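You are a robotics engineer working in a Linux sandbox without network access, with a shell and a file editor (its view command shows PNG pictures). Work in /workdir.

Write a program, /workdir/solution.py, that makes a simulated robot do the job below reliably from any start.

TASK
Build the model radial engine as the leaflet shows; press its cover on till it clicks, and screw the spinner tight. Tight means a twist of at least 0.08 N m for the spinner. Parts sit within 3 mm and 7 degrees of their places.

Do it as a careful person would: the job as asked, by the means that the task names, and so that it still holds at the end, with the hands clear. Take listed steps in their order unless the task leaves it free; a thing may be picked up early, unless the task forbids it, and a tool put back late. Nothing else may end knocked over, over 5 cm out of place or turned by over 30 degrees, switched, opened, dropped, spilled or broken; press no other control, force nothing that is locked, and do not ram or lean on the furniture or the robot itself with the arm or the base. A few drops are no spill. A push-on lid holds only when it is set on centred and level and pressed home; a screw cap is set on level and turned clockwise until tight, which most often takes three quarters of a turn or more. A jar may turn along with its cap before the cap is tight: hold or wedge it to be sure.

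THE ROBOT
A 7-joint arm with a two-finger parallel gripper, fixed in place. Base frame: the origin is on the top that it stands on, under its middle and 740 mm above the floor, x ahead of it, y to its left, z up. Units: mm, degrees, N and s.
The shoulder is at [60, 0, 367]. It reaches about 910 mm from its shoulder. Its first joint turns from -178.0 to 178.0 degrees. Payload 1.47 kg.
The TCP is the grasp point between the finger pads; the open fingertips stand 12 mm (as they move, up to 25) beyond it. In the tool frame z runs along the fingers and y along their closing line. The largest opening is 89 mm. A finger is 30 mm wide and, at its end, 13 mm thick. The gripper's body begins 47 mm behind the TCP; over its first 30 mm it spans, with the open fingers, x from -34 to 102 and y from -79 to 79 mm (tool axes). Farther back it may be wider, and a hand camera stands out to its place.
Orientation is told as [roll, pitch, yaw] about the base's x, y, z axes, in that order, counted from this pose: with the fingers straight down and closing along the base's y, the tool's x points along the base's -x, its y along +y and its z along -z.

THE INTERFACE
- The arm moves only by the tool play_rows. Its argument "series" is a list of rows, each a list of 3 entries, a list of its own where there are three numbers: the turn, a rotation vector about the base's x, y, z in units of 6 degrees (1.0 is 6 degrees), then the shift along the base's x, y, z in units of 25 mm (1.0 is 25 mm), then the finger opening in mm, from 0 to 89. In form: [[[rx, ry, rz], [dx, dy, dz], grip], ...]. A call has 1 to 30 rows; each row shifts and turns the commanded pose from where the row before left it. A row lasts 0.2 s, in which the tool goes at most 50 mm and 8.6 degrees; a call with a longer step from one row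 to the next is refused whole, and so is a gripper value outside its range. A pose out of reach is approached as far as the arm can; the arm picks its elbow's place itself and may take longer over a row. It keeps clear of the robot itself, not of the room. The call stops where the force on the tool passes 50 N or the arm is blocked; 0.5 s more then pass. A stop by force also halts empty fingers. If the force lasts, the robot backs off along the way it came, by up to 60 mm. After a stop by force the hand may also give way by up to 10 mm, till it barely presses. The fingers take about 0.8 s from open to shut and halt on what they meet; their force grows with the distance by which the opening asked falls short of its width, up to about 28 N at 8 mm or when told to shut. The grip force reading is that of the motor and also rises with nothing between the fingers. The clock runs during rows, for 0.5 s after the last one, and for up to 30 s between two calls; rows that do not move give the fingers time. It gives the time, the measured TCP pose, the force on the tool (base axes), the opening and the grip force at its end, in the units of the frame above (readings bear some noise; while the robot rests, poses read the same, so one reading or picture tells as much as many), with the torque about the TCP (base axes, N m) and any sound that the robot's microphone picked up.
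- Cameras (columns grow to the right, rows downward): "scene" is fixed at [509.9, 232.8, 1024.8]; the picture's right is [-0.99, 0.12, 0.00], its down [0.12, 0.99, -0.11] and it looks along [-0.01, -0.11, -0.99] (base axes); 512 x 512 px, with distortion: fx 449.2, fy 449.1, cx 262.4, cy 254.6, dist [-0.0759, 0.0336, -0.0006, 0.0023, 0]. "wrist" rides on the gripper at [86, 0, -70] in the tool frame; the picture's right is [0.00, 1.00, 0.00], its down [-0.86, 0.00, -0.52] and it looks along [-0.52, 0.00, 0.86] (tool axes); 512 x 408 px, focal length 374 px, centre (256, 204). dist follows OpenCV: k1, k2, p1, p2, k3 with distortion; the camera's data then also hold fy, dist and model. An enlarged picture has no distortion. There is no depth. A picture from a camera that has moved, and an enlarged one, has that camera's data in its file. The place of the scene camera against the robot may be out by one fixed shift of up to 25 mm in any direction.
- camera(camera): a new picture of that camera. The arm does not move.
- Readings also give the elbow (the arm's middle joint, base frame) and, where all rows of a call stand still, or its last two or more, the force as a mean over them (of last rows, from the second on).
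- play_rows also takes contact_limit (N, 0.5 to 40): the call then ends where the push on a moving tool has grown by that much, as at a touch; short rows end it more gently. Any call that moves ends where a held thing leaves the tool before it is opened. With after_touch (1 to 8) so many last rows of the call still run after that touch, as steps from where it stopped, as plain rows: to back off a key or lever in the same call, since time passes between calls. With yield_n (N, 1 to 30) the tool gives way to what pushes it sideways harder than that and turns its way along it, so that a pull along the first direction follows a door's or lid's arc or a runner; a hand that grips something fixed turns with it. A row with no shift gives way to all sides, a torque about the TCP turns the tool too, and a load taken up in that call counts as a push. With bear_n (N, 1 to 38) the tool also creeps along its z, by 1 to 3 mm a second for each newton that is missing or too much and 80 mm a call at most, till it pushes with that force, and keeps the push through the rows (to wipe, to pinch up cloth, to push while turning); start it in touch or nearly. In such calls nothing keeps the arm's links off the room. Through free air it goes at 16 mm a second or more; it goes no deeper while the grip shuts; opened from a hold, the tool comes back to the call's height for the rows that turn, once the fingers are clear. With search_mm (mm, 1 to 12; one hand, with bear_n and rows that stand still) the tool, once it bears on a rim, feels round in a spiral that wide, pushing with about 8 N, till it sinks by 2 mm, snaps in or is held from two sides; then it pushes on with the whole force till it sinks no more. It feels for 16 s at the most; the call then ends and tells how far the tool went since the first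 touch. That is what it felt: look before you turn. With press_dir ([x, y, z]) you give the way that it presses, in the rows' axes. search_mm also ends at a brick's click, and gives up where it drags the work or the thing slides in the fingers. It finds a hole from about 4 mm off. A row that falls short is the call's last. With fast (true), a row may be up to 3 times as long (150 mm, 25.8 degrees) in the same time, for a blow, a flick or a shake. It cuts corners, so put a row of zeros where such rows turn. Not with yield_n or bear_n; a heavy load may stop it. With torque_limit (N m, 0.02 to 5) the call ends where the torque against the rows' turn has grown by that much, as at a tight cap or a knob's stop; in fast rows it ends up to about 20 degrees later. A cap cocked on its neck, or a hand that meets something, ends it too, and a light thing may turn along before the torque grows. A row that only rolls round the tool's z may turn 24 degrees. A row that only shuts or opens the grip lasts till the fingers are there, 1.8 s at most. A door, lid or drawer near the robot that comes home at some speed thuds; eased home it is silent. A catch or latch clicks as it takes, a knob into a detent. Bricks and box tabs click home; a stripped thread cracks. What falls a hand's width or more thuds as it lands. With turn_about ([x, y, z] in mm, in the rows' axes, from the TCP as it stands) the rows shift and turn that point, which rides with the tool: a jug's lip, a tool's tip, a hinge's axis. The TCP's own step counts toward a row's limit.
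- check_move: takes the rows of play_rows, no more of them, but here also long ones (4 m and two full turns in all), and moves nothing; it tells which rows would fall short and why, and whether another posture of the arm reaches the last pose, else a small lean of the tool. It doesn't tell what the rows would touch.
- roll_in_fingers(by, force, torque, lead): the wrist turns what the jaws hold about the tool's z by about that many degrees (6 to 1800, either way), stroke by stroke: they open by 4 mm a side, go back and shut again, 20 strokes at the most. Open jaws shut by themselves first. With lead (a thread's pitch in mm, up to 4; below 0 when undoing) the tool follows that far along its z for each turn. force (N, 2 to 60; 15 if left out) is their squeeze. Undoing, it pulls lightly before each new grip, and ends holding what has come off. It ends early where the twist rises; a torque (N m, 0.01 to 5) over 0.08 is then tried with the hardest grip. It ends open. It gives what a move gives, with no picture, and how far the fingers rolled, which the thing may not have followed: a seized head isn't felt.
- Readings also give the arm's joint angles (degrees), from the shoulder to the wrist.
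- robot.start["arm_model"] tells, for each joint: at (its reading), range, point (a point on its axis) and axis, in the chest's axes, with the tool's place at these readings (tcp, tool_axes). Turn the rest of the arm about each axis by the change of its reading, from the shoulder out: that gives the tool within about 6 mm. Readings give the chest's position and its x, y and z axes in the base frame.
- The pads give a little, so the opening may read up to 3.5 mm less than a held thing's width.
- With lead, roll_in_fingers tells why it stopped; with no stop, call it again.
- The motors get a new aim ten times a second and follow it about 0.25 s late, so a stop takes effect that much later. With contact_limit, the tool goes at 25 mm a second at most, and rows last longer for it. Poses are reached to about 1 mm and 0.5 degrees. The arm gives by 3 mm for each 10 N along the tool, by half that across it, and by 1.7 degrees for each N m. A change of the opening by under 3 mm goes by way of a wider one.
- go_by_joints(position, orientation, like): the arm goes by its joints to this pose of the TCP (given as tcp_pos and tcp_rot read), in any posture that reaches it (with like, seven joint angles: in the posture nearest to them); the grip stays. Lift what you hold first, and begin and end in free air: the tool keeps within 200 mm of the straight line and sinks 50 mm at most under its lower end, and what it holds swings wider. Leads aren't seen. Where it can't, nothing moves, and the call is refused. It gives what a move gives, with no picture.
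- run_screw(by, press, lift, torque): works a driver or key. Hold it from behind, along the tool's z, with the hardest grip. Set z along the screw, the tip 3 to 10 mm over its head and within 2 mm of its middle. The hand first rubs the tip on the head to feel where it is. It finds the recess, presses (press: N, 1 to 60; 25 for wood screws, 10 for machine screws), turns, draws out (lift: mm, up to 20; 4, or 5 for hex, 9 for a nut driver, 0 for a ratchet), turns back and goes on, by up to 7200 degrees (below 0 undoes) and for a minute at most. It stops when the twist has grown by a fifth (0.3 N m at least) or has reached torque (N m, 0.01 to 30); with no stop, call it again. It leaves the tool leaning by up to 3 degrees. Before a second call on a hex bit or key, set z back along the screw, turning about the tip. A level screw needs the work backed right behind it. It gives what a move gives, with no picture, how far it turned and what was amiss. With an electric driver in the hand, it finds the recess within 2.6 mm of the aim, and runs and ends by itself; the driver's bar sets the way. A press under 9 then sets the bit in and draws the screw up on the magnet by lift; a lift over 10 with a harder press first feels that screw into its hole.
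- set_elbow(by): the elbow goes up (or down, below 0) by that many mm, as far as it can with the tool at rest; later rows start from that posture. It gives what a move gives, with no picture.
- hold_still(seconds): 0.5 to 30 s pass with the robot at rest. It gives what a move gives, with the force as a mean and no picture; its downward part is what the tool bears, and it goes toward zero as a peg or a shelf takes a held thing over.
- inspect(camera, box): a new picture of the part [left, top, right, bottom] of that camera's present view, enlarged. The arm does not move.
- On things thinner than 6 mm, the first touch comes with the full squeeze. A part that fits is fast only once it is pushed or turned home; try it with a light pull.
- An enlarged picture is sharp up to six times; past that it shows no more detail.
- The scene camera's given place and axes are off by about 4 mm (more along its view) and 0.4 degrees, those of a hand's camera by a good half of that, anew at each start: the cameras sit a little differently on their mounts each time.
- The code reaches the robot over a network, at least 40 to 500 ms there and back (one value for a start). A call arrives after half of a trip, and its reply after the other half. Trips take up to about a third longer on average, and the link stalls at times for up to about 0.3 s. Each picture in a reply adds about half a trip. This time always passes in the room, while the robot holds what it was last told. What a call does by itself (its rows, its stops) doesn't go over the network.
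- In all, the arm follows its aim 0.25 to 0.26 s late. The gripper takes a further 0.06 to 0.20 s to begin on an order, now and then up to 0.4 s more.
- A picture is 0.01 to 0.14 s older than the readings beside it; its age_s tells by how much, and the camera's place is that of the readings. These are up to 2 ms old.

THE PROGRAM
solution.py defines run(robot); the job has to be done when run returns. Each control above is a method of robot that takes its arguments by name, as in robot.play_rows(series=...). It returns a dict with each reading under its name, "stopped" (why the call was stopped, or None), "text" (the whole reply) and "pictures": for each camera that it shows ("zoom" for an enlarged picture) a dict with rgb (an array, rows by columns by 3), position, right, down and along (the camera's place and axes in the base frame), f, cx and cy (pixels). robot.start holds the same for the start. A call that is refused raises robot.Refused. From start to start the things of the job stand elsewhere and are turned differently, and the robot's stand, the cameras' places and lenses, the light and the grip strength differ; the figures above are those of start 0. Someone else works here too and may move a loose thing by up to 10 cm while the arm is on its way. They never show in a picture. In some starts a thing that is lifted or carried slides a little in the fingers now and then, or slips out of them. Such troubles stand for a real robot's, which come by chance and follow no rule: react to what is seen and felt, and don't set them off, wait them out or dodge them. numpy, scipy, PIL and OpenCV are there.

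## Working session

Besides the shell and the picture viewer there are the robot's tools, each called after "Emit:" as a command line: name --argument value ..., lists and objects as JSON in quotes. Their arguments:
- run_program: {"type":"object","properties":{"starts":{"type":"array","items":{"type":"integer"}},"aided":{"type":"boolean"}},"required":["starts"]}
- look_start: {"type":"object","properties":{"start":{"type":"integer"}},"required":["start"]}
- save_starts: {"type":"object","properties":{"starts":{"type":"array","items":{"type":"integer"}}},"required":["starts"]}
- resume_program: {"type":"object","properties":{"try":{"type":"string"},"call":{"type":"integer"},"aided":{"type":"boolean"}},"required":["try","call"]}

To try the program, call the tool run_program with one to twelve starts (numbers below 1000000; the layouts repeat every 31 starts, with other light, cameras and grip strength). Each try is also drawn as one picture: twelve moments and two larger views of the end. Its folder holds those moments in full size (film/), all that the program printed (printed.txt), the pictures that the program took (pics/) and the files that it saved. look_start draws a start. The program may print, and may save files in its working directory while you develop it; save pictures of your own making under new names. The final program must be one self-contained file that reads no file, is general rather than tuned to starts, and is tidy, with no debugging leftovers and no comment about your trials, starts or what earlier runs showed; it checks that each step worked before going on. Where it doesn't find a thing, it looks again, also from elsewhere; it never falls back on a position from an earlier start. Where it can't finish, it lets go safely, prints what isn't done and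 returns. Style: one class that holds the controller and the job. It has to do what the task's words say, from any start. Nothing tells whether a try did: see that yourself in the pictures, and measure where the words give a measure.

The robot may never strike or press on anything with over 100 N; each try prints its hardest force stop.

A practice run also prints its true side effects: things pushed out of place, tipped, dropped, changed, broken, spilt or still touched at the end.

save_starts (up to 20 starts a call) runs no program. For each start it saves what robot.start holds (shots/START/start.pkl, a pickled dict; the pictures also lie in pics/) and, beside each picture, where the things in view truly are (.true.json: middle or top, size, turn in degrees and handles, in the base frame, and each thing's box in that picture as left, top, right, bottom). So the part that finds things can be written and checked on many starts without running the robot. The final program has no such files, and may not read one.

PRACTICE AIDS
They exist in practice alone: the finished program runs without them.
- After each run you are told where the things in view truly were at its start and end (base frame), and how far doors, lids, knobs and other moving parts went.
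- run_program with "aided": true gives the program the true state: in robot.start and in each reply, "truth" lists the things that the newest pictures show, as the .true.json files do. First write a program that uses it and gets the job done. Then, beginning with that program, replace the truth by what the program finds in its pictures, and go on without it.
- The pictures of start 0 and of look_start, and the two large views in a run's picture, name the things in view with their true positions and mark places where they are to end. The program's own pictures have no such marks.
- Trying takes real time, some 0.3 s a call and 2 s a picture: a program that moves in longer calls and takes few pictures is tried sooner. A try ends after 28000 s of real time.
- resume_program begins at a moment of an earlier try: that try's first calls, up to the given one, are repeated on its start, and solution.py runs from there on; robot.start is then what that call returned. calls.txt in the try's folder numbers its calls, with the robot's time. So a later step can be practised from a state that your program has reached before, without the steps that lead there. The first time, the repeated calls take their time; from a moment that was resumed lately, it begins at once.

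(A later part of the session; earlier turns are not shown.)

Emit:
run_program --starts '[156,157,158,159,161,162,164,165,166,167,168,170]'

```text
start 156: the program ran to its end; ended at 1469 s after 790 calls; force stops 0; side effects: none; picture: runs/041_start156/film.png
truly, at the start (base frame, mm): exhaust ring middle [839.0, 26.0, 13.0], turned -47.0 degrees; finned cylinder middle [413.0, 137.0, 21.0], turned 103.0 degrees; finned cylinder middle [428.0, 277.0, 11.0], turned 173.0 degrees; finned cylinder middle [317.0, 199.0, 21.0], turned -51.0 degrees; finned cylinder middle [494.0, 237.0, 21.0], turned 64.0 degrees; finned cylinder middle [245.0, 232.0, 21.0], turned 161.0 degrees; finned cylinder middle [314.0, 117.0, 21.0], turned -167.0 degrees; finned cylinder middle [221.0, 63.0, 21.0], turned -10.0 degrees; ignition ring middle [825.0, 185.0, 15.0], turned 101.0 degrees; large gear middle [617.0, 273.0, 5.0], turned -19.0 degrees; small gear middle [491.0, -59.0, 15.0], turned 158.0 degrees; small gear middle [556.0, 206.0, 15.0], turned 157.0 degrees; small gear middle [608.0, 227.0, 15.0], turned -114.0 degrees; gear housing middle [720.0, 213.0, 22.0], turned -180.0 degrees; propeller middle [330.0, -37.0, 16.0], turned -180.0 degrees; hub plate middle [526.0, -15.0, 19.0], turned -180.0 degrees
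truly, at the end (base frame, mm): exhaust ring middle [520.0, 120.0, 32.0], turned -179.0 degrees; finned cylinder middle [480.0, 88.0, 56.0], turned -141.0 degrees; finned cylinder middle [498.0, 165.0, 56.0], turned 116.0 degrees; finned cylinder middle [471.0, 131.0, 56.0], turned 167.0 degrees; finned cylinder middle [570.0, 131.0, 56.0], turned 13.0 degrees; finned cylinder middle [520.0, 69.0, 56.0], turned -90.0 degrees; finned cylinder middle [560.0, 88.0, 56.0], turned -39.0 degrees; finned cylinder middle [543.0, 165.0, 56.0], turned 64.0 degrees; ignition ring middle [520.0, 119.0, 75.0], turned 180.0 degrees; gear housing middle [520.0, 119.0, 88.0], turned -164.0 degrees; propeller middle [521.0, 119.0, 105.0], turned 179.0 degrees; hub plate middle [521.0, 119.0, 112.0], turned 179.0 degrees; crankcase cover middle [520.0, 119.0, 77.0], turned 180.0 degrees; spinner middle [520.0, 119.0, 128.0], turned -11.0 degrees; crankcase middle [520.0, 119.0, 68.0], turned 180.0 degrees; engine kit board middle [520.0, 95.0, 9.0], turned 180.0 degrees
the propeller does not sit in its place; trying again
built 18 robot t 1468.6 real 3425 calls 790

start 157: the program ran to its end; ended at 1708 s after 826 calls; force stops 0; side effects: none; picture: runs/041_start157/film.png
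truly, at the start (base frame, mm): exhaust ring middle [692.0, -53.0, 16.0], turned 180.0 degrees; finned cylinder middle [379.0, 3.0, 21.0], turned -67.0 degrees; finned cylinder middle [179.0, 26.0, 21.0], turned 100.0 degrees; finned cylinder middle [356.0, 126.0, 21.0], turned -55.0 degrees; finned cylinder middle [509.0, 188.0, 21.0], turned -65.0 degrees; finned cylinder middle [159.0, 122.0, 17.0], turned 163.0 degrees; finned cylinder middle [307.0, 223.0, 11.0], turned 19.0 degrees; finned cylinder middle [462.0, -146.0, 11.0], turned 8.0 degrees; ignition ring middle [794.0, 65.0, 12.0], turned -80.0 degrees; large gear middle [393.0, 188.0, 15.0], turned 86.0 degrees; small gear middle [670.0, 187.0, 15.0], turned 55.0 degrees; small gear middle [807.0, -27.0, 5.0], turned 170.0 degrees; small gear middle [620.0, 168.0, 15.0], turned -7.0 degrees; gear housing middle [761.0, 196.0, 19.0], turned -38.0 degrees; propeller middle [280.0, -87.0, 16.0], turned 180.0 degrees; hub plate middle [476.0, -65.0, 19.0], turned 180.0 degrees
truly, at the end (base frame, mm): exhaust ring middle [470.0, 71.0, 32.0], turned -179.0 degrees; finned cylinder middle [430.0, 38.0, 56.0], turned -141.0 degrees; finned cylinder middle [492.0, 116.0, 56.0], turned 64.0 degrees; finned cylinder middle [470.0, 19.0, 56.0], turned -90.0 degrees; finned cylinder middle [421.0, 82.0, 56.0], turned 167.0 degrees; finned cylinder middle [448.0, 116.0, 56.0], turned 116.0 degrees; finned cylinder middle [520.0, 81.0, 56.0], turned 13.0 degrees; finned cylinder middle [510.0, 39.0, 56.0], turned -39.0 degrees; ignition ring middle [469.0, 70.0, 75.0], turned 0.0 degrees; gear housing middle [470.0, 71.0, 88.0], turned -34.0 degrees; propeller middle [470.0, 70.0, 105.0], turned -179.0 degrees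; hub plate middle [471.0, 70.0, 112.0], turned -140.0 degrees; crankcase cover middle [470.0, 70.0, 77.0], turned -180.0 degrees; spinner middle [470.0, 70.0, 128.0], turned 32.0 degrees; crankcase middle [470.0, 70.0, 68.0], turned -180.0 degrees; engine kit board middle [470.0, 45.0, 9.0], turned 180.0 degrees
the fingers missed the cylinder; trying again
the arm was stopped (stopped in row 6: the force on the tool changed by as much as was asked; the commanded pose now lies on the row's line, as far along as the tool got); trying again
built 18 robot t 1707.8 real 3867 calls 826

start 158: the program ran to its end; ended at 1268 s after 683 calls; force stops 0; side effects: none; picture: runs/041_start158/film.png
truly, at the start (base frame, mm): exhaust ring middle [692.0, -53.0, 16.0], turned -180.0 degrees; finned cylinder middle [574.0, 197.0, 21.0], turned -122.0 degrees; finned cylinder middle [565.0, 69.0, 21.0], turned 71.0 degrees; finned cylinder middle [498.0, 178.0, 21.0], turned -82.0 degrees; finned cylinder middle [247.0, 136.0, 21.0], turned 17.0 degrees; finned cylinder middle [389.0, -94.0, 21.0], turned -11.0 degrees; finned cylinder middle [163.0, 82.0, 19.0], turned -33.0 degrees; finned cylinder middle [256.0, 223.0, 17.0], turned -78.0 degrees; ignition ring middle [702.0, 67.0, 16.0], turned -180.0 degrees; large gear middle [330.0, 54.0, 15.0], turned -40.0 degrees; small gear middle [600.0, 148.0, 15.0], turned -92.0 degrees; small gear middle [293.0, 18.0, 15.0], turned -12.0 degrees; small gear middle [674.0, 222.0, 5.0], turned -129.0 degrees; gear housing middle [753.0, 159.0, 22.0], turned 140.0 degrees; propeller middle [275.0, -41.0, 16.0], turned 178.0 degrees; hub plate middle [476.0, -65.0, 19.0], turned -180.0 degrees
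truly, at the end (base frame, mm): exhaust ring middle [470.0, 71.0, 32.0], turned 180.0 degrees; finned cylinder middle [471.0, 20.0, 56.0], turned -90.0 degrees; finned cylinder middle [520.0, 82.0, 56.0], turned 13.0 degrees; finned cylinder middle [421.0, 81.0, 56.0], turned 167.0 degrees; finned cylinder middle [493.0, 116.0, 56.0], turned 64.0 degrees; finned cylinder middle [510.0, 39.0, 56.0], turned -39.0 degrees; finned cylinder middle [448.0, 116.0, 56.0], turned 116.0 degrees; finned cylinder middle [431.0, 39.0, 56.0], turned -141.0 degrees; ignition ring middle [471.0, 70.0, 75.0], turned 180.0 degrees; gear housing middle [471.0, 71.0, 88.0], turned 139.0 degrees; propeller middle [471.0, 70.0, 105.0], turned -179.0 degrees; hub plate middle [471.0, 71.0, 112.0], turned -136.0 degrees; crankcase cover middle [470.0, 70.0, 77.0], turned 180.0 degrees; spinner middle [470.0, 70.0, 128.0], turned 148.0 degrees; crankcase middle [470.0, 70.0, 68.0], turned 180.0 degrees; engine kit board middle [470.0, 45.0, 9.0], turned 180.0 degrees
the cylinder is not where it was; trying again
built 18 robot t 1267.2 real 3017 calls 683

start 159: the program ran to its end; ended at 1578 s after 774 calls; force stops 0; side effects: none; picture: runs/041_start159/film.png
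truly, at the start (base frame, mm): exhaust ring middle [759.0, 128.0, 16.0], turned 177.0 degrees; finned cylinder middle [564.0, 386.0, 21.0], turned 18.0 degrees; finned cylinder middle [266.0, 431.0, 11.0], turned -35.0 degrees; finned cylinder middle [251.0, 348.0, 21.0], turned 148.0 degrees; finned cylinder middle [172.0, 283.0, 21.0], turned 15.0 degrees; finned cylinder middle [183.0, 202.0, 21.0], turned -93.0 degrees; finned cylinder middle [447.0, 374.0, 21.0], turned -98.0 degrees; finned cylinder middle [342.0, 428.0, 11.0], turned -55.0 degrees; ignition ring middle [702.0, 267.0, 16.0], turned 180.0 degrees; large gear middle [584.0, 198.0, 15.0], turned -135.0 degrees; small gear middle [795.0, 344.0, 5.0], turned 48.0 degrees; small gear middle [386.0, 172.0, 15.0], turned -64.0 degrees; small gear middle [546.0, 204.0, 15.0], turned 166.0 degrees; gear housing middle [676.0, 417.0, 19.0], turned 99.0 degrees; propeller middle [280.0, 113.0, 16.0], turned 180.0 degrees; hub plate middle [476.0, 135.0, 19.0], turned 180.0 degrees
truly, at the end (base frame, mm): exhaust ring middle [470.0, 269.0, 32.0], turned -180.0 degrees; finned cylinder middle [492.0, 316.0, 56.0], turned 64.0 degrees; finned cylinder middle [470.0, 220.0, 56.0], turned -90.0 degrees; finned cylinder middle [519.0, 281.0, 56.0], turned 13.0 degrees; finned cylinder middle [510.0, 239.0, 56.0], turned -38.0 degrees; finned cylinder middle [447.0, 316.0, 56.0], turned 116.0 degrees; finned cylinder middle [430.0, 239.0, 56.0], turned -141.0 degrees; finned cylinder middle [420.0, 281.0, 56.0], turned 167.0 degrees; ignition ring middle [469.0, 271.0, 75.0], turned 179.0 degrees; gear housing middle [470.0, 270.0, 88.0], turned 83.0 degrees; propeller middle [470.0, 270.0, 105.0],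 turned 180.0 degrees; hub plate middle [470.0, 270.0, 112.0], turned 153.0 degrees; crankcase cover middle [470.0, 270.0, 77.0], turned -180.0 degrees; spinner middle [470.0, 270.0, 128.0], turned 74.0 degrees; crankcase middle [470.0, 270.0, 68.0], turned -180.0 degrees; engine kit board middle [470.0, 245.0, 9.0], turned 180.0 degrees
built 18 robot t 1576.8 real 3432 calls 774

start 161: the program ran to its end; ended at 885 s after 449 calls; force stops 0; side effects: eng harness is still touched; picture: runs/041_start161/film.png
truly, at the start (base frame, mm): exhaust ring middle [642.0, 97.0, 16.0], turned -180.0 degrees; finned cylinder middle [204.0, 115.0, 21.0], turned -42.0 degrees; finned cylinder middle [476.0, 348.0, 21.0], turned 69.0 degrees; finned cylinder middle [390.0, 50.0, 21.0], turned -90.0 degrees; finned cylinder middle [122.0, 318.0, 21.0], turned 126.0 degrees; finned cylinder middle [183.0, 264.0, 21.0], turned -116.0 degrees; finned cylinder middle [192.0, 384.0, 11.0], turned -39.0 degrees; finned cylinder middle [345.0, 116.0, 21.0], turned -10.0 degrees; ignition ring middle [722.0, 277.0, 16.0], turned -90.0 degrees; large gear middle [524.0, 387.0, 5.0], turned -51.0 degrees; small gear middle [277.0, 198.0, 15.0], turned 86.0 degrees; small gear middle [312.0, 157.0, 15.0], turned 160.0 degrees; small gear middle [565.0, 276.0, 15.0], turned 156.0 degrees; gear housing middle [602.0, 344.0, 22.0], turned 101.0 degrees; propeller middle [230.0, 63.0, 16.0], turned -180.0 degrees; hub plate middle [426.0, 85.0, 19.0], turned -180.0 degrees
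truly, at the end (base frame, mm): exhaust ring middle [420.0, 221.0, 32.0], turned -179.0 degrees; finned cylinder middle [460.0, 188.0, 56.0], turned -39.0 degrees; finned cylinder middle [470.0, 232.0, 56.0], turned 13.0 degrees; finned cylinder middle [421.0, 169.0, 56.0], turned -90.0 degrees; finned cylinder middle [443.0, 266.0, 56.0], turned 64.0 degrees; finned cylinder middle [399.0, 266.0, 56.0], turned 116.0 degrees; finned cylinder middle [380.0, 189.0, 56.0], turned -141.0 degrees; finned cylinder middle [371.0, 231.0, 56.0], turned 167.0 degrees; ignition ring middle [712.0, 265.0, 70.0], turned -92.0 degrees; large gear middle [524.0, 387.0, 5.0], turned -51.0 degrees; small gear middle [277.0, 198.0, 15.0], turned 86.0 degrees; small gear middle [312.0, 157.0, 15.0], turned 160.0 degrees; small gear middle [565.0, 276.0, 15.0], turned 156.0 degrees; gear housing middle [602.0, 344.0, 22.0], turned 100.0 degrees; propeller middle [230.0, 63.0, 16.0], turned 180.0 degrees; hub plate middle [426.0, 85.0, 19.0], turned 180.0 degrees
the arm was stopped (stopped in row 9: the held thing left the tool; the commanded pose is now the measured one); trying again
the place on the mat is out of reach; trying again
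the place on the mat is out of reach; trying again
the place on the mat is out of reach; trying again
the place on the mat is out of reach; trying again
the place on the mat is out of reach; trying again
the place on the mat is out of reach; trying again
the place on the mat is out of reach; trying again
the place on the mat is out of reach; trying again
the place on the mat is out of reach; trying again
the place on the mat is out of reach; trying again
the place on the mat is out of reach; trying again
the place on the mat is out of reach; trying again
the place on the mat is out of reach; trying again
the place on the mat is out of reach; trying again
the place on the mat is out of reach; trying again
the place on the mat is out of reach; trying again
the place on the mat is out of reach; trying again
the place on the mat is out of reach; trying again
the place on the mat is out of reach; trying again
the place on the mat is out of reach; trying again
the place on the mat is out of reach; trying again
the place on the mat is out of reach; trying again
the place on the mat is out of reach; trying again
the place on the mat is out of reach; trying again
the place on the mat is out of reach; trying again
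the place on the mat is out of reach; trying again
the place on the mat is out of reach; trying again
the place on the mat is out of reach; trying again
the place on the mat is out of reach; trying again
the place on the mat is out of reach; trying again
 "solution.py", line 1816, in fetch
    raise RuntimeError(f"the {name} could not be built in")
RuntimeError: the ignition ring could not be built in

built 9 robot t 884.8 real 2311 calls 449

start 162: the program ran to its end; ended at 1387 s after 711 calls; force stops 0; side effects: none; picture: runs/041_start162/film.png
truly, at the start (base frame, mm): exhaust ring middle [682.0, -31.0, 16.0], turned 179.0 degrees; finned cylinder middle [154.0, 76.0, 11.0], turned 78.0 degrees; finned cylinder middle [334.0, 112.0, 21.0], turned -180.0 degrees; finned cylinder middle [615.0, 158.0, 21.0], turned 91.0 degrees; finned cylinder middle [368.0, -33.0, 21.0], turned -117.0 degrees; finned cylinder middle [332.0, 186.0, 21.0], turned -168.0 degrees; finned cylinder middle [150.0, 198.0, 11.0], turned -94.0 degrees; finned cylinder middle [177.0, -24.0, 21.0], turned 157.0 degrees; ignition ring middle [454.0, 209.0, 15.0], turned -51.0 degrees; large gear middle [602.0, 235.0, 5.0], turned 174.0 degrees; small gear middle [698.0, -101.0, 15.0], turned -64.0 degrees; small gear middle [810.0, -74.0, 5.0], turned 37.0 degrees; small gear middle [584.0, 114.0, 15.0], turned -87.0 degrees; gear housing middle [670.0, 163.0, 22.0], turned 180.0 degrees; propeller middle [280.0, -87.0, 16.0], turned 180.0 degrees; hub plate middle [476.0, -65.0, 19.0], turned 180.0 degrees
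truly, at the end (base frame, mm): exhaust ring middle [469.0, 71.0, 32.0], turned -179.0 degrees; finned cylinder middle [510.0, 39.0, 56.0], turned -39.0 degrees; finned cylinder middle [431.0, 39.0, 56.0], turned -141.0 degrees; finned cylinder middle [421.0, 82.0, 56.0], turned 167.0 degrees; finned cylinder middle [448.0, 116.0, 56.0], turned 116.0 degrees; finned cylinder middle [470.0, 20.0, 56.0], turned -90.0 degrees; finned cylinder middle [520.0, 81.0, 56.0], turned 13.0 degrees; finned cylinder middle [493.0, 116.0, 56.0], turned 64.0 degrees; ignition ring middle [470.0, 70.0, 75.0], turned 0.0 degrees; gear housing middle [470.0, 71.0, 88.0], turned -167.0 degrees; propeller middle [471.0, 71.0, 105.0], turned 179.0 degrees; hub plate middle [470.0, 71.0, 112.0], turned -120.0 degrees; crankcase cover middle [470.0, 71.0, 77.0], turned -60.0 degrees; spinner middle [470.0, 71.0, 128.0], turned 69.0 degrees; crankcase middle [470.0, 71.0, 68.0], turned 180.0 degrees; engine kit board middle [470.0, 45.0, 9.0], turned 180.0 degrees
built 18 robot t 1386.4 real 3248 calls 711

start 164: the program ran to its end; ended at 1296 s after 694 calls; force stops 0; side effects: none; picture: runs/041_start164/film.png
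truly, at the start (base frame, mm): exhaust ring middle [758.0, -23.0, 13.0], turned -81.0 degrees; finned cylinder middle [158.0, 322.0, 11.0], turned 56.0 degrees; finned cylinder middle [157.0, 239.0, 17.0], turned 137.0 degrees; finned cylinder middle [205.0, 181.0, 21.0], turned 1.0 degrees; finned cylinder middle [336.0, 295.0, 21.0], turned 27.0 degrees; finned cylinder middle [288.0, 161.0, 21.0], turned 138.0 degrees; finned cylinder middle [176.0, 107.0, 21.0], turned -86.0 degrees; finned cylinder middle [238.0, 65.0, 21.0], turned 162.0 degrees; ignition ring middle [482.0, 284.0, 16.0], turned 5.0 degrees; large gear middle [573.0, 279.0, 15.0], turned 96.0 degrees; small gear middle [658.0, 148.0, 15.0], turned -39.0 degrees; small gear middle [366.0, 106.0, 15.0], turned 61.0 degrees; small gear middle [750.0, 261.0, 15.0], turned 142.0 degrees; gear housing middle [754.0, 102.0, 22.0], turned 112.0 degrees; propeller middle [280.0, 13.0, 16.0], turned -180.0 degrees; hub plate middle [476.0, 35.0, 19.0], turned -180.0 degrees
truly, at the end (base frame, mm): exhaust ring middle [471.0, 171.0, 32.0], turned -180.0 degrees; finned cylinder middle [510.0, 139.0, 56.0], turned -39.0 degrees; finned cylinder middle [471.0, 120.0, 56.0], turned -90.0 degrees; finned cylinder middle [493.0, 216.0, 56.0], turned 64.0 degrees; finned cylinder middle [520.0, 182.0, 56.0], turned 13.0 degrees; finned cylinder middle [430.0, 139.0, 56.0], turned -141.0 degrees; finned cylinder middle [448.0, 216.0, 56.0], turned 116.0 degrees; finned cylinder middle [421.0, 182.0, 56.0], turned 167.0 degrees; ignition ring middle [470.0, 171.0, 75.0], turned 0.0 degrees; gear housing middle [471.0, 171.0, 88.0], turned 130.0 degrees; propeller middle [470.0, 170.0, 105.0], turned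 -180.0 degrees; hub plate middle [470.0, 171.0, 112.0], turned 143.0 degrees; crankcase cover middle [470.0, 171.0, 77.0], turned -180.0 degrees; spinner middle [470.0, 171.0, 128.0], turned -84.0 degrees; crankcase middle [470.0, 171.0, 68.0], turned 180.0 degrees; engine kit board middle [470.0, 145.0, 9.0], turned 180.0 degrees
the fingers missed the hub plate; trying again
built 18 robot t 1295.1 real 3111 calls 694

start 165: the program ran to its end; ended at 1427 s after 818 calls; force stops 0; side effects: none; picture: runs/041_start165/film.png
truly, at the start (base frame, mm): exhaust ring middle [757.0, -23.0, 13.0], turned -93.0 degrees; finned cylinder middle [402.0, 256.0, 21.0], turned 16.0 degrees; finned cylinder middle [183.0, 256.0, 21.0], turned 147.0 degrees; finned cylinder middle [426.0, 9.0, 21.0], turned -112.0 degrees; finned cylinder middle [630.0, 44.0, 21.0], turned -114.0 degrees; finned cylinder middle [289.0, 96.0, 21.0], turned -157.0 degrees; finned cylinder middle [474.0, 284.0, 21.0], turned 31.0 degrees; finned cylinder middle [324.0, 8.0, 21.0], turned 16.0 degrees; ignition ring middle [795.0, 166.0, 13.0], turned -166.0 degrees; large gear middle [399.0, 313.0, 10.0], turned -22.0 degrees; small gear middle [452.0, 338.0, 5.0], turned -46.0 degrees; small gear middle [490.0, 89.0, 15.0], turned -95.0 degrees; small gear middle [351.0, 59.0, 15.0], turned -25.0 degrees; gear housing middle [639.0, 319.0, 18.0], turned -67.0 degrees; propeller middle [174.0, 68.0, 16.0], turned 89.0 degrees; hub plate middle [476.0, 35.0, 19.0], turned 180.0 degrees
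truly, at the end (base frame, mm): exhaust ring middle [470.0, 171.0, 32.0], turned 0.0 degrees; finned cylinder middle [448.0, 216.0, 56.0], turned 116.0 degrees; finned cylinder middle [470.0, 119.0, 56.0], turned -90.0 degrees; finned cylinder middle [421.0, 181.0, 56.0], turned 167.0 degrees; finned cylinder middle [430.0, 139.0, 56.0], turned -141.0 degrees; finned cylinder middle [510.0, 138.0, 56.0], turned -39.0 degrees; finned cylinder middle [520.0, 181.0, 56.0], turned 13.0 degrees; finned cylinder middle [492.0, 215.0, 56.0], turned 64.0 degrees; ignition ring middle [470.0, 170.0, 75.0], turned 180.0 degrees; gear housing middle [470.0, 170.0, 88.0], turned -97.0 degrees; propeller middle [168.0, 68.0, 15.0], turned 26.0 degrees; hub plate middle [476.0, 35.0, 19.0], turned 180.0 degrees; crankcase cover middle [470.0, 170.0, 77.0], turned 180.0 degrees; spinner middle [257.0, 170.0, 24.0], turned 101.0 degrees; crankcase middle [470.0, 170.0, 68.0], turned 180.0 degrees; engine kit board middle [470.0, 145.0, 9.0], turned 180.0 degrees
the propeller is not where it was; trying again
no propeller can be taken; trying again
no propeller can be taken; trying again
no propeller can be taken; trying again
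no propeller can be taken; trying again
no propeller can be taken; trying again
no propeller can be taken; trying again
no propeller can be taken; trying again
no propeller can be taken; trying again
no propeller can be taken; trying again
no propeller can be taken; trying again
no propeller can be taken; trying again
no propeller can be taken; trying again
no propeller can be taken; trying again
no propeller can be taken; trying again
File "solution.py", line 1816, in fetch
    raise RuntimeError(f"the {name} could not be built in")
RuntimeError: the propeller could not be built in

built 15 robot t 1426.5 real 3107 calls 818

start 166: the program ran to its end; ended at 1255 s after 725 calls; force stops 0; side effects: none; picture: runs/041_start166/film.png
truly, at the start (base frame, mm): exhaust ring middle [381.0, -597.0, 16.0], turned 135.0 degrees; finned cylinder middle [240.0, -404.0, 21.0], turned 144.0 degrees; finned cylinder middle [119.0, -393.0, 21.0], turned 130.0 degrees; finned cylinder middle [61.0, -293.0, 21.0], turned -113.0 degrees; finned cylinder middle [413.0, -494.0, 21.0], turned -103.0 degrees; finned cylinder middle [17.0, -238.0, 21.0], turned 122.0 degrees; finned cylinder middle [235.0, -144.0, 21.0], turned -53.0 degrees; finned cylinder middle [104.0, -202.0, 21.0], turned 173.0 degrees; ignition ring middle [517.0, -563.0, 16.0], turned 53.0 degrees; large gear middle [415.0, -404.0, 15.0], turned -94.0 degrees; small gear middle [621.0, -424.0, 5.0], turned -176.0 degrees; small gear middle [276.0, -229.0, 15.0], turned -167.0 degrees; small gear middle [188.0, -307.0, 15.0], turned 71.0 degrees; gear housing middle [530.0, -384.0, 22.0], turned 63.0 degrees; propeller middle [358.0, -246.0, 16.0], turned -40.0 degrees;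 hub plate middle [220.0, -453.0, 19.0], turned 135.0 degrees
truly, at the end (base frame, mm): exhaust ring middle [311.0, -353.0, 32.0], turned 134.0 degrees; finned cylinder middle [284.0, -311.0, 56.0], turned 122.0 degrees; finned cylinder middle [275.0, -389.0, 56.0], turned -135.0 degrees; finned cylinder middle [317.0, -404.0, 56.0], turned -83.0 degrees; finned cylinder middle [354.0, -380.0, 56.0], turned -32.0 degrees; finned cylinder middle [261.0, -348.0, 56.0], turned 174.0 degrees; finned cylinder middle [359.0, -337.0, 56.0], turned 19.0 degrees; finned cylinder middle [327.0, -306.0, 56.0], turned 71.0 degrees; ignition ring middle [311.0, -354.0, 75.0], turned 134.0 degrees; gear housing middle [311.0, -354.0, 88.0], turned 28.0 degrees; propeller middle [311.0, -354.0, 105.0], turned -44.0 degrees; hub plate middle [311.0, -354.0, 112.0], turned 166.0 degrees; crankcase cover middle [311.0, -354.0, 77.0], turned 135.0 degrees; spinner middle [311.0, -354.0, 128.0], turned 137.0 degrees; crankcase middle [311.0, -354.0, 68.0], turned 135.0 degrees; engine kit board middle [294.0, -371.0, 9.0], turned 135.0 degrees
the arm was stopped (stopped in row 9: the held thing left the tool; the commanded pose is now the measured one); trying again
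the arm was stopped (stopped in row 8: the held thing left the tool; the commanded pose is now the measured one); trying again
built 18 robot t 1254.5 real 3032 calls 725

start 167: the program ran to its end; ended at 1667 s after 827 calls; force stops 0; side effects: none; picture: runs/041_start167/film.png
truly, at the start (base frame, mm): exhaust ring middle [812.0, -124.0, 12.0], turned -111.0 degrees; finned cylinder middle [414.0, -9.0, 21.0], turned -173.0 degrees; finned cylinder middle [422.0, 70.0, 21.0], turned -64.0 degrees; finned cylinder middle [421.0, 225.0, 11.0], turned -20.0 degrees; finned cylinder middle [537.0, 204.0, 21.0], turned 149.0 degrees; finned cylinder middle [210.0, 128.0, 18.0], turned -154.0 degrees; finned cylinder middle [360.0, 154.0, 21.0], turned -31.0 degrees; finned cylinder middle [400.0, -97.0, 21.0], turned -139.0 degrees; ignition ring middle [830.0, 56.0, 15.0], turned 12.0 degrees; large gear middle [507.0, -123.0, 10.0], turned -82.0 degrees; small gear middle [834.0, 179.0, 7.0], turned -89.0 degrees; small gear middle [335.0, 202.0, 15.0], turned -179.0 degrees; small gear middle [726.0, 48.0, 15.0], turned -18.0 degrees; gear housing middle [748.0, 154.0, 22.0], turned -77.0 degrees; propeller middle [280.0, -116.0, 15.0], turned -92.0 degrees; hub plate middle [526.0, -65.0, 19.0], turned -180.0 degrees
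truly, at the end (base frame, mm): exhaust ring middle [519.0, 70.0, 32.0], turned 1.0 degrees; finned cylinder middle [481.0, 38.0, 56.0], turned -141.0 degrees; finned cylinder middle [498.0, 116.0, 56.0], turned 116.0 degrees; finned cylinder middle [570.0, 82.0, 56.0], turned 13.0 degrees; finned cylinder middle [471.0, 81.0, 56.0], turned 167.0 degrees; finned cylinder middle [560.0, 38.0, 56.0], turned -39.0 degrees; finned cylinder middle [542.0, 116.0, 56.0], turned 64.0 degrees; finned cylinder middle [520.0, 19.0, 56.0], turned -90.0 degrees; ignition ring middle [521.0, 70.0, 75.0], turned 0.0 degrees; gear housing middle [520.0, 71.0, 88.0], turned -61.0 degrees; propeller middle [521.0, 70.0, 105.0], turned 0.0 degrees; hub plate middle [521.0, 70.0, 112.0], turned -150.0 degrees; crankcase cover middle [520.0, 70.0, 77.0], turned -180.0 degrees; spinner middle [520.0, 70.0, 128.0], turned 121.0 degrees; crankcase middle [520.0, 70.0, 68.0], turned -180.0 degrees; engine kit board middle [520.0, 45.0, 9.0], turned 180.0 degrees
the cylinder is not in the fingers; trying again
the fingers met something at the large gear; trying again
built 18 robot t 1666.1 real 3625 calls 827

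start 168: the program ran to its end; ended at 1273 s after 709 calls; force stops 0; side effects: none; picture: runs/041_start168/film.png
truly, at the start (base frame, mm): exhaust ring middle [822.0, 41.0, 16.0], turned -173.0 degrees; finned cylinder middle [535.0, 321.0, 11.0], turned -173.0 degrees; finned cylinder middle [311.0, 189.0, 21.0], turned -170.0 degrees; finned cylinder middle [359.0, 321.0, 17.0], turned -81.0 degrees; finned cylinder middle [477.0, 34.0, 21.0], turned 77.0 degrees; finned cylinder middle [279.0, 311.0, 19.0], turned -63.0 degrees; finned cylinder middle [442.0, 300.0, 21.0], turned -103.0 degrees; finned cylinder middle [185.0, 259.0, 11.0], turned -84.0 degrees; ignition ring middle [841.0, 226.0, 13.0], turned 11.0 degrees; large gear middle [384.0, 261.0, 15.0], turned -40.0 degrees; small gear middle [622.0, 325.0, 5.0], turned -101.0 degrees; small gear middle [779.0, 124.0, 15.0], turned -167.0 degrees; small gear middle [607.0, 188.0, 15.0], turned -142.0 degrees; gear housing middle [708.0, 298.0, 22.0], turned -8.0 degrees; propeller middle [377.0, 62.0, 16.0], turned 56.0 degrees; hub plate middle [526.0, 35.0, 19.0], turned -180.0 degrees
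truly, at the end (base frame, mm): exhaust ring middle [521.0, 170.0, 32.0], turned 180.0 degrees; finned cylinder middle [498.0, 215.0, 56.0], turned 116.0 degrees; finned cylinder middle [520.0, 119.0, 56.0], turned -90.0 degrees; finned cylinder middle [471.0, 181.0, 56.0], turned 167.0 degrees; finned cylinder middle [570.0, 181.0, 56.0], turned 13.0 degrees; finned cylinder middle [542.0, 215.0, 56.0], turned 64.0 degrees; finned cylinder middle [481.0, 138.0, 56.0], turned -141.0 degrees; finned cylinder middle [560.0, 138.0, 56.0], turned -39.0 degrees; ignition ring middle [520.0, 170.0, 75.0], turned -1.0 degrees; gear housing middle [520.0, 169.0, 88.0], turned -12.0 degrees; propeller middle [521.0, 170.0, 105.0], turned 1.0 degrees; hub plate middle [520.0, 170.0, 112.0], turned -112.0 degrees; crankcase cover middle [520.0, 170.0, 77.0], turned 60.0 degrees; spinner middle [520.0, 170.0, 128.0], turned 140.0 degrees; crankcase middle [520.0, 170.0, 68.0], turned -180.0 degrees; engine kit board middle [520.0, 145.0, 9.0], turned 180.0 degrees
the large gear is not where it was; trying again
built 18 robot t 1273.2 real 3103 calls 709

start 170: the program ran to its end; ended at 663 s after 337 calls; force stops 0; side effects: eng cyl4 is still touched; picture: runs/041_start170/film.png
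truly, at the start (base frame, mm): exhaust ring middle [732.0, 83.0, 16.0], turned 3.0 degrees; finned cylinder middle [663.0, 268.0, 21.0], turned 82.0 degrees; finned cylinder middle [356.0, 96.0, 21.0], turned -41.0 degrees; finned cylinder middle [317.0, 241.0, 21.0], turned 75.0 degrees; finned cylinder middle [598.0, 37.0, 21.0], turned -98.0 degrees; finned cylinder middle [231.0, 331.0, 11.0], turned -17.0 degrees; finned cylinder middle [379.0, 321.0, 11.0], turned -17.0 degrees; finned cylinder middle [297.0, 343.0, 11.0], turned 4.0 degrees; ignition ring middle [828.0, 243.0, 14.0], turned 98.0 degrees; large gear middle [356.0, 157.0, 15.0], turned 177.0 degrees; small gear middle [719.0, -10.0, 15.0], turned 116.0 degrees; small gear middle [606.0, 217.0, 15.0], turned 155.0 degrees; small gear middle [436.0, 156.0, 15.0], turned -36.0 degrees; gear housing middle [735.0, 239.0, 22.0], turned 9.0 degrees; propeller middle [269.0, 75.0, 16.0], turned 78.0 degrees; hub plate middle [526.0, 35.0, 19.0], turned -180.0 degrees
truly, at the end (base frame, mm): exhaust ring middle [521.0, 170.0, 32.0], turned 0.0 degrees; finned cylinder middle [542.0, 216.0, 56.0], turned 64.0 degrees; finned cylinder middle [498.0, 216.0, 56.0], turned 116.0 degrees; finned cylinder middle [569.0, 182.0, 56.0], turned 13.0 degrees; finned cylinder middle [480.0, 139.0, 56.0], turned -141.0 degrees; finned cylinder middle [238.0, 354.0, 63.0], turned -17.0 degrees; finned cylinder middle [520.0, 119.0, 56.0], turned -90.0 degrees; finned cylinder middle [471.0, 182.0, 56.0], turned 167.0 degrees; ignition ring middle [828.0, 243.0, 14.0], turned 98.0 degrees; large gear middle [356.0, 157.0, 15.0], turned 177.0 degrees; small gear middle [719.0, -10.0, 15.0], turned 116.0 degrees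; small gear middle [606.0, 217.0, 15.0], turned 154.0 degrees; small gear middle [436.0, 156.0, 15.0], turned -36.0 degrees; gear housing middle [735.0, 239.0, 22.0], turned 9.0 degrees; propeller middle [269.0, 75.0, 16.0], turned 78.0 degrees; hub plate middle [526.0, 35.0, 19.0], turned 180.0 degrees
the cylinder is not where it was; trying again
the place on the mat is out of reach; trying again
the place on the mat is out of reach; trying again
the place on the mat is out of reach; trying again
the place on the mat is out of reach; trying again
the place on the mat is out of reach; trying again
the place on the mat is out of reach; trying again
the place on the mat is out of reach; trying again
the place on the mat is out of reach; trying again
the place on the mat is out of reach; trying again
the place on the mat is out of reach; trying again
the place on the mat is out of reach; trying again
the place on the mat is out of reach; trying again
the place on the mat is out of reach; trying again
the place on the mat is out of reach; trying again
the place on the mat is out of reach; trying again
the place on the mat is out of reach; trying again
the place on the mat is out of reach; trying again
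the place on the mat is out of reach; trying again
the place on the mat is out of reach; trying again
the place on the mat is out of reach; trying again
the place on the mat is out of reach; trying again
the place on the mat is out of reach; trying again
the place on the mat is out of reach; trying again
the place on the mat is out of reach; trying again
the place on the mat is out of reach; trying again
the place on the mat is out of reach; trying again
the place on the mat is out of reach; trying again
the place on the mat is out of reach; trying again
the place on the mat is out of reach; trying again
the place on the mat is out of reach; trying again
 File "solution.py", line 1816, in fetch
    raise RuntimeError(f"the {name} could not be built in")
RuntimeError: the cylinder could not be built in

built 7 robot t 663.1 real 1749 calls 337
```

```bash
cd /workdir && wc -l src/*.py && python3 an.py 041 12
```

```text
   156 src/a_geom.py
    95 src/b_kit.py
   230 src/c_vision.py
   167 src/d_hand.py
   262 src/e_find.py
   274 src/f_grasp.py
   649 src/m_job.py
  1833 total
041_start156 stages 3 postures 4 Fmax 10.6 686 propeller
     168 cylinder: short 1.9
     377 cover: fit refit_engine 2 d [-0.4 -0.12 -0. ] [0. 0. 0.12] m 0.16
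     377 cover: fit refit_engine 2 d [-0.4 -0.02 -0. ] [0. 0. 1.81] m 0.16
     393 ignition ring: NOTE slid measure_held True
     519 small gear: short 12.5
     626 propeller: short 12.2
     644 propeller: SEAT [-0.17 0.53 0.1 ] yaw -5.8 tilt 0.1 [0.65] False 0
     644 propeller: check_seat ('the propeller does not sit in its place') w 88.3 [528.2, 142.8, 253.5]
     644 propeller: build_in ('the propeller does not sit in its place') w 88.3 [528.2, 142.8, 253.5]
     662 propeller: NOTE lumps propeller [array([ 5., -12., 74.])] [26909, 33074]
     668 propeller: NOTE stranded [ 0.18 0.48 -1.53] yaw -5.6 tilt 0.8 [0.59] False 1.0
     689 propeller: short 12.2
041_start157 stages 6 postures 4 Fmax 7.3 178 cylinder
     90 cylinder: short 1.9
     202 cylinder: pick_up ('the fingers missed the cylinder') w 31.0 [380.9, -0.2, 42.3]
     310 cylinder: pick_up ("the arm was stopped (stopped in row 6: the force on the tool changed by as much as was asked; the co
     484 cover: fit refit_engine 2 d [-0.16 -0.15 0. ] [-0. -0. 0.43] m 0.15
     724 propeller: short 26.1
     767 hub plate: short 15.6
041_start158 stages 1 postures 3 Fmax 8.5 249 cylinder
     110 cylinder: pick_up ('the cylinder is not where it was') w 22.7 [569.8, 79.5, 99.0]
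     209 cylinder: short 16.9
     297 locate cylinder [167.65 82.03 10.05] yaw -34.0 tilt 19.4 m 0.22 off [ 2.58 0.48 -0.52] sunk -0.86 gr
     297 cylinder: NOTE no more plans_for cylinder [167.65 82.03 10.05] yaw -34.0 tilt 19.4 t1.8
     375 cover: fit refit_engine 2 d [ 0.16 0.06 -0. ] [ 0. 0. -0.27] m 0.14
     375 cover: fit refit_engine 2 d [ 0.16 0.07 -0. ] [ 0. 0. -0.28] m 0.15
     375 cover: fit refit_engine 2 d [ 0.33 -0.17 0. ] [ 0. -0. -0.16] m 0.12
041_start159 stages 4 postures 3 Fmax 9.9 662 propeller
     68 exhaust ring: SEAT [-0.04 1.22 0.35] yaw 0.4 tilt 0.4 [0.49] True 0
     636 propeller: short 12.8
     645 propeller: short 12.3
     655 propeller: short 12.3
     665 propeller: short 12.1
     674 propeller: short 26.2
     717 hub plate: short 14.6
041_start161 stages 33 postures 4 Fmax 8.1 92 cylinder
     210 cylinder: NOTE slid measure_held True
     380 cover: pick_up ('the arm was stopped (stopped in row 9: the held thing left the tool)') w 50.0 [507.9, 83.8, 92.9]
     402 cover: NOTE lumps cover [] [116, 3366]
     449 ignition ring: stage ('the place on the mat is out of reach') w 4.0 [703.0, 296.1, 100.1]
     449 ignition ring: > put_down
     449 ignition ring: stage ('the place on the mat is out of reach') w 4.0 [703.0, 296.1, 100.1]
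     449 ignition ring: put_down ('the place on the mat is out of reach') w 4.0 [703.0, 296.1, 100.1]
     449 ignition ring: recover ('the place on the mat is out of reach') w 4.0 [703.0, 296.1, 100.1]
     449 ignition ring: > put_down
     449 ignition ring: stage ('the place on the mat is out of reach') w 4.0 [703.0, 296.1, 100.1]
     449 ignition ring: put_down ('the place on the mat is out of reach') w 4.0 [703.0, 296.1, 100.1]
     449 ignition ring: recover ('the place on the mat is out of reach') w 4.0 [703.0, 296.1, 100.1]
041_start162 stages 4 postures 3 Fmax 7.8 695 spinner
     271 cylinder: NOTE no more plans_for cylinder [154.41 74.99 0.34] yaw 78.8 tilt 0.7 t1.4
     322 cylinder: NOTE no more plans_for cylinder [154.41 74.99 0.34] yaw 78.8 tilt 0.7 t2.9
     405 cover: fit refit_engine 2 d [ 0.03 0.15 -0. ] [ 0. -0. -0.11] m 0.15
     405 cover: fit refit_engine 2 d [ 0.02 0.14 -0. ] [ 0. -0. -0.13] m 0.15
     405 cover: fit refit_engine 2 d [ 0.01 0.2 -0. ] [ 0. -0. 1.53] m 0.15
     623 propeller: short 13.5
041_start164 stages 3 postures 2 Fmax 6.0 676 spinner
     310 cylinder: NOTE slid measure_held True
     611 hub plate: pick_up ('the fingers missed the hub plate') w 36.2 [476.7, 35.3, 45.9]
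041_start165 stages 2 postures 3 Fmax 7.9 315 cylinder
     553 propeller: NOTE no more plans_for propeller [174.16 68.56 10.05] yaw 89.4 tilt 0.6 t0.3
     553 propeller: NOTE no more skewed_plans propeller [174.16 68.56 10.05] yaw 89.4 tilt 0.6 t1.3
     555 propeller: > push propeller 
     566 locate propeller [244.02 15.13 9.12] yaw 90.8 tilt 11.3 m 0.10 off [ -0.11 -13.75 -1.04] sunk 3.37 g
     584 propeller: NOTE no more plans_for propeller [169.19 68.38 9.97] yaw 26.4 tilt 9.4 t0.8
     584 propeller: NOTE no more skewed_plans propeller [169.19 68.38 9.97] yaw 26.4 tilt 9.4 t3.6
     584 propeller: NOTE no more push_plans propeller [169.19 68.38 9.97] yaw 26.4 tilt 9.4 t0.3
     602 propeller: NOTE no more plans_for propeller [169.03 68.32 10.04] yaw 26.4 tilt 9.4 t0.2
     602 propeller: NOTE no more skewed_plans propeller [169.03 68.32 10.04] yaw 26.4 tilt 9.4 t0.7
     602 propeller: NOTE no more push_plans propeller [169.03 68.32 10.04] yaw 26.4 tilt 9.4 t0.1
     620 propeller: NOTE no more plans_for propeller [169.11 68.3 9.76] yaw 26.4 tilt 9.4 t0.5
     620 propeller: NOTE no more skewed_plans propeller [169.11 68.3 9.76] yaw 26.4 tilt 9.4 t1.6
041_start166 stages 1 postures 2 Fmax 7.1 705 spinner
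     183 cylinder: build_in ('the arm was stopped (stopped in row 9: the held thing left the tool)') w 9.7 [277.8, -408.6, 121.0]
     201 cylinder: NOTE lumps cylinder [] [6879, 5019]
     255 cylinder: short 1.7
     385 cover: fit refit_engine 2 d [-0.61 0.09 0. ] [ 0. -0. 0.94] m 0.16
     564 housing: build_in ('the arm was stopped (stopped in row 8: the held thing left the tool)') w 48.7 [348.5, -367.7, 175.2
     582 housing: NOTE lumps housing [] [5041, 1983]
041_start167 stages 7 postures 5 Fmax 7.8 807 spinner
     53 exhaust ring: NOTE slid measure_held True
     55 exhaust ring: short 2.0
     334 cylinder: measure_held ('the cylinder is not in the fingers') w 10.3 [414.9, -62.9, 62.7]
     334 cylinder: stage ('the cylinder is not in the fingers') w 10.3 [414.9, -62.9, 62.7]
     352 cylinder: NOTE lumps cylinder [] [722, 590]
     446 cover: fit refit_engine 2 d [ 0.3 -0.56 -0. ] [-0. -0. -0.06] m 0.14
     462 ignition ring: NOTE slid measure_held True
     536 small gear: short 2.1
     633 large gear: pick_up ('the fingers met something at the large gear') w 29.6 [508.6, -133.8, 44.4]
     734 propeller: short 13.1
     775 hub plate: short 1.8
041_start168 stages 3 postures 3 Fmax 8.7 690 spinner
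     88 cylinder: short 1.6
     392 cover: fit refit_engine 2 d [-0.46 0.23 -0. ] [ 0. -0. -1.33] m 0.16
     416 ignition ring: short 2.7
     468 locate small gear [621.76 324.46 0.42] yaw -3.8 tilt 0.8 m 0.30 off [-0.69 0.23 0.44] sunk -0.32 gre
     530 locate large gear [384.18 260.51 9.65] yaw 0.6 tilt 0.4 m 0.29 off [-0.7 0.1 -1.16] sunk 0.41 green 
     561 large gear: short -2.3
041_start170 stages 32 postures 3 Fmax 5.9 310 cylinder
     109 cylinder: short 1.6
     221 cylinder: pick_up ('the cylinder is not where it was') w 30.9 [664.6, 275.3, 98.3]
     337 cylinder: stage ('the place on the mat is out of reach') w 54.4 [242.0, 367.3, 81.7]
     337 cylinder: > put_down
     337 cylinder: stage ('the place on the mat is out of reach') w 54.4 [242.0, 367.3, 81.7]
     337 cylinder: put_down ('the place on the mat is out of reach') w 54.4 [242.0, 367.3, 81.7]
     337 cylinder: recover ('the place on the mat is out of reach') w 54.4 [242.0, 367.3, 81.7]
     337 cylinder: > put_down
     337 cylinder: stage ('the place on the mat is out of reach') w 54.4 [242.0, 367.3, 81.7]
     337 cylinder: put_down ('the place on the mat is out of reach') w 54.4 [242.0, 367.3, 81.7]
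     337 cylinder: recover ('the place on the mat is out of reach') w 54.4 [242.0, 367.3, 81.7]
     337 cylinder: > put_down
```

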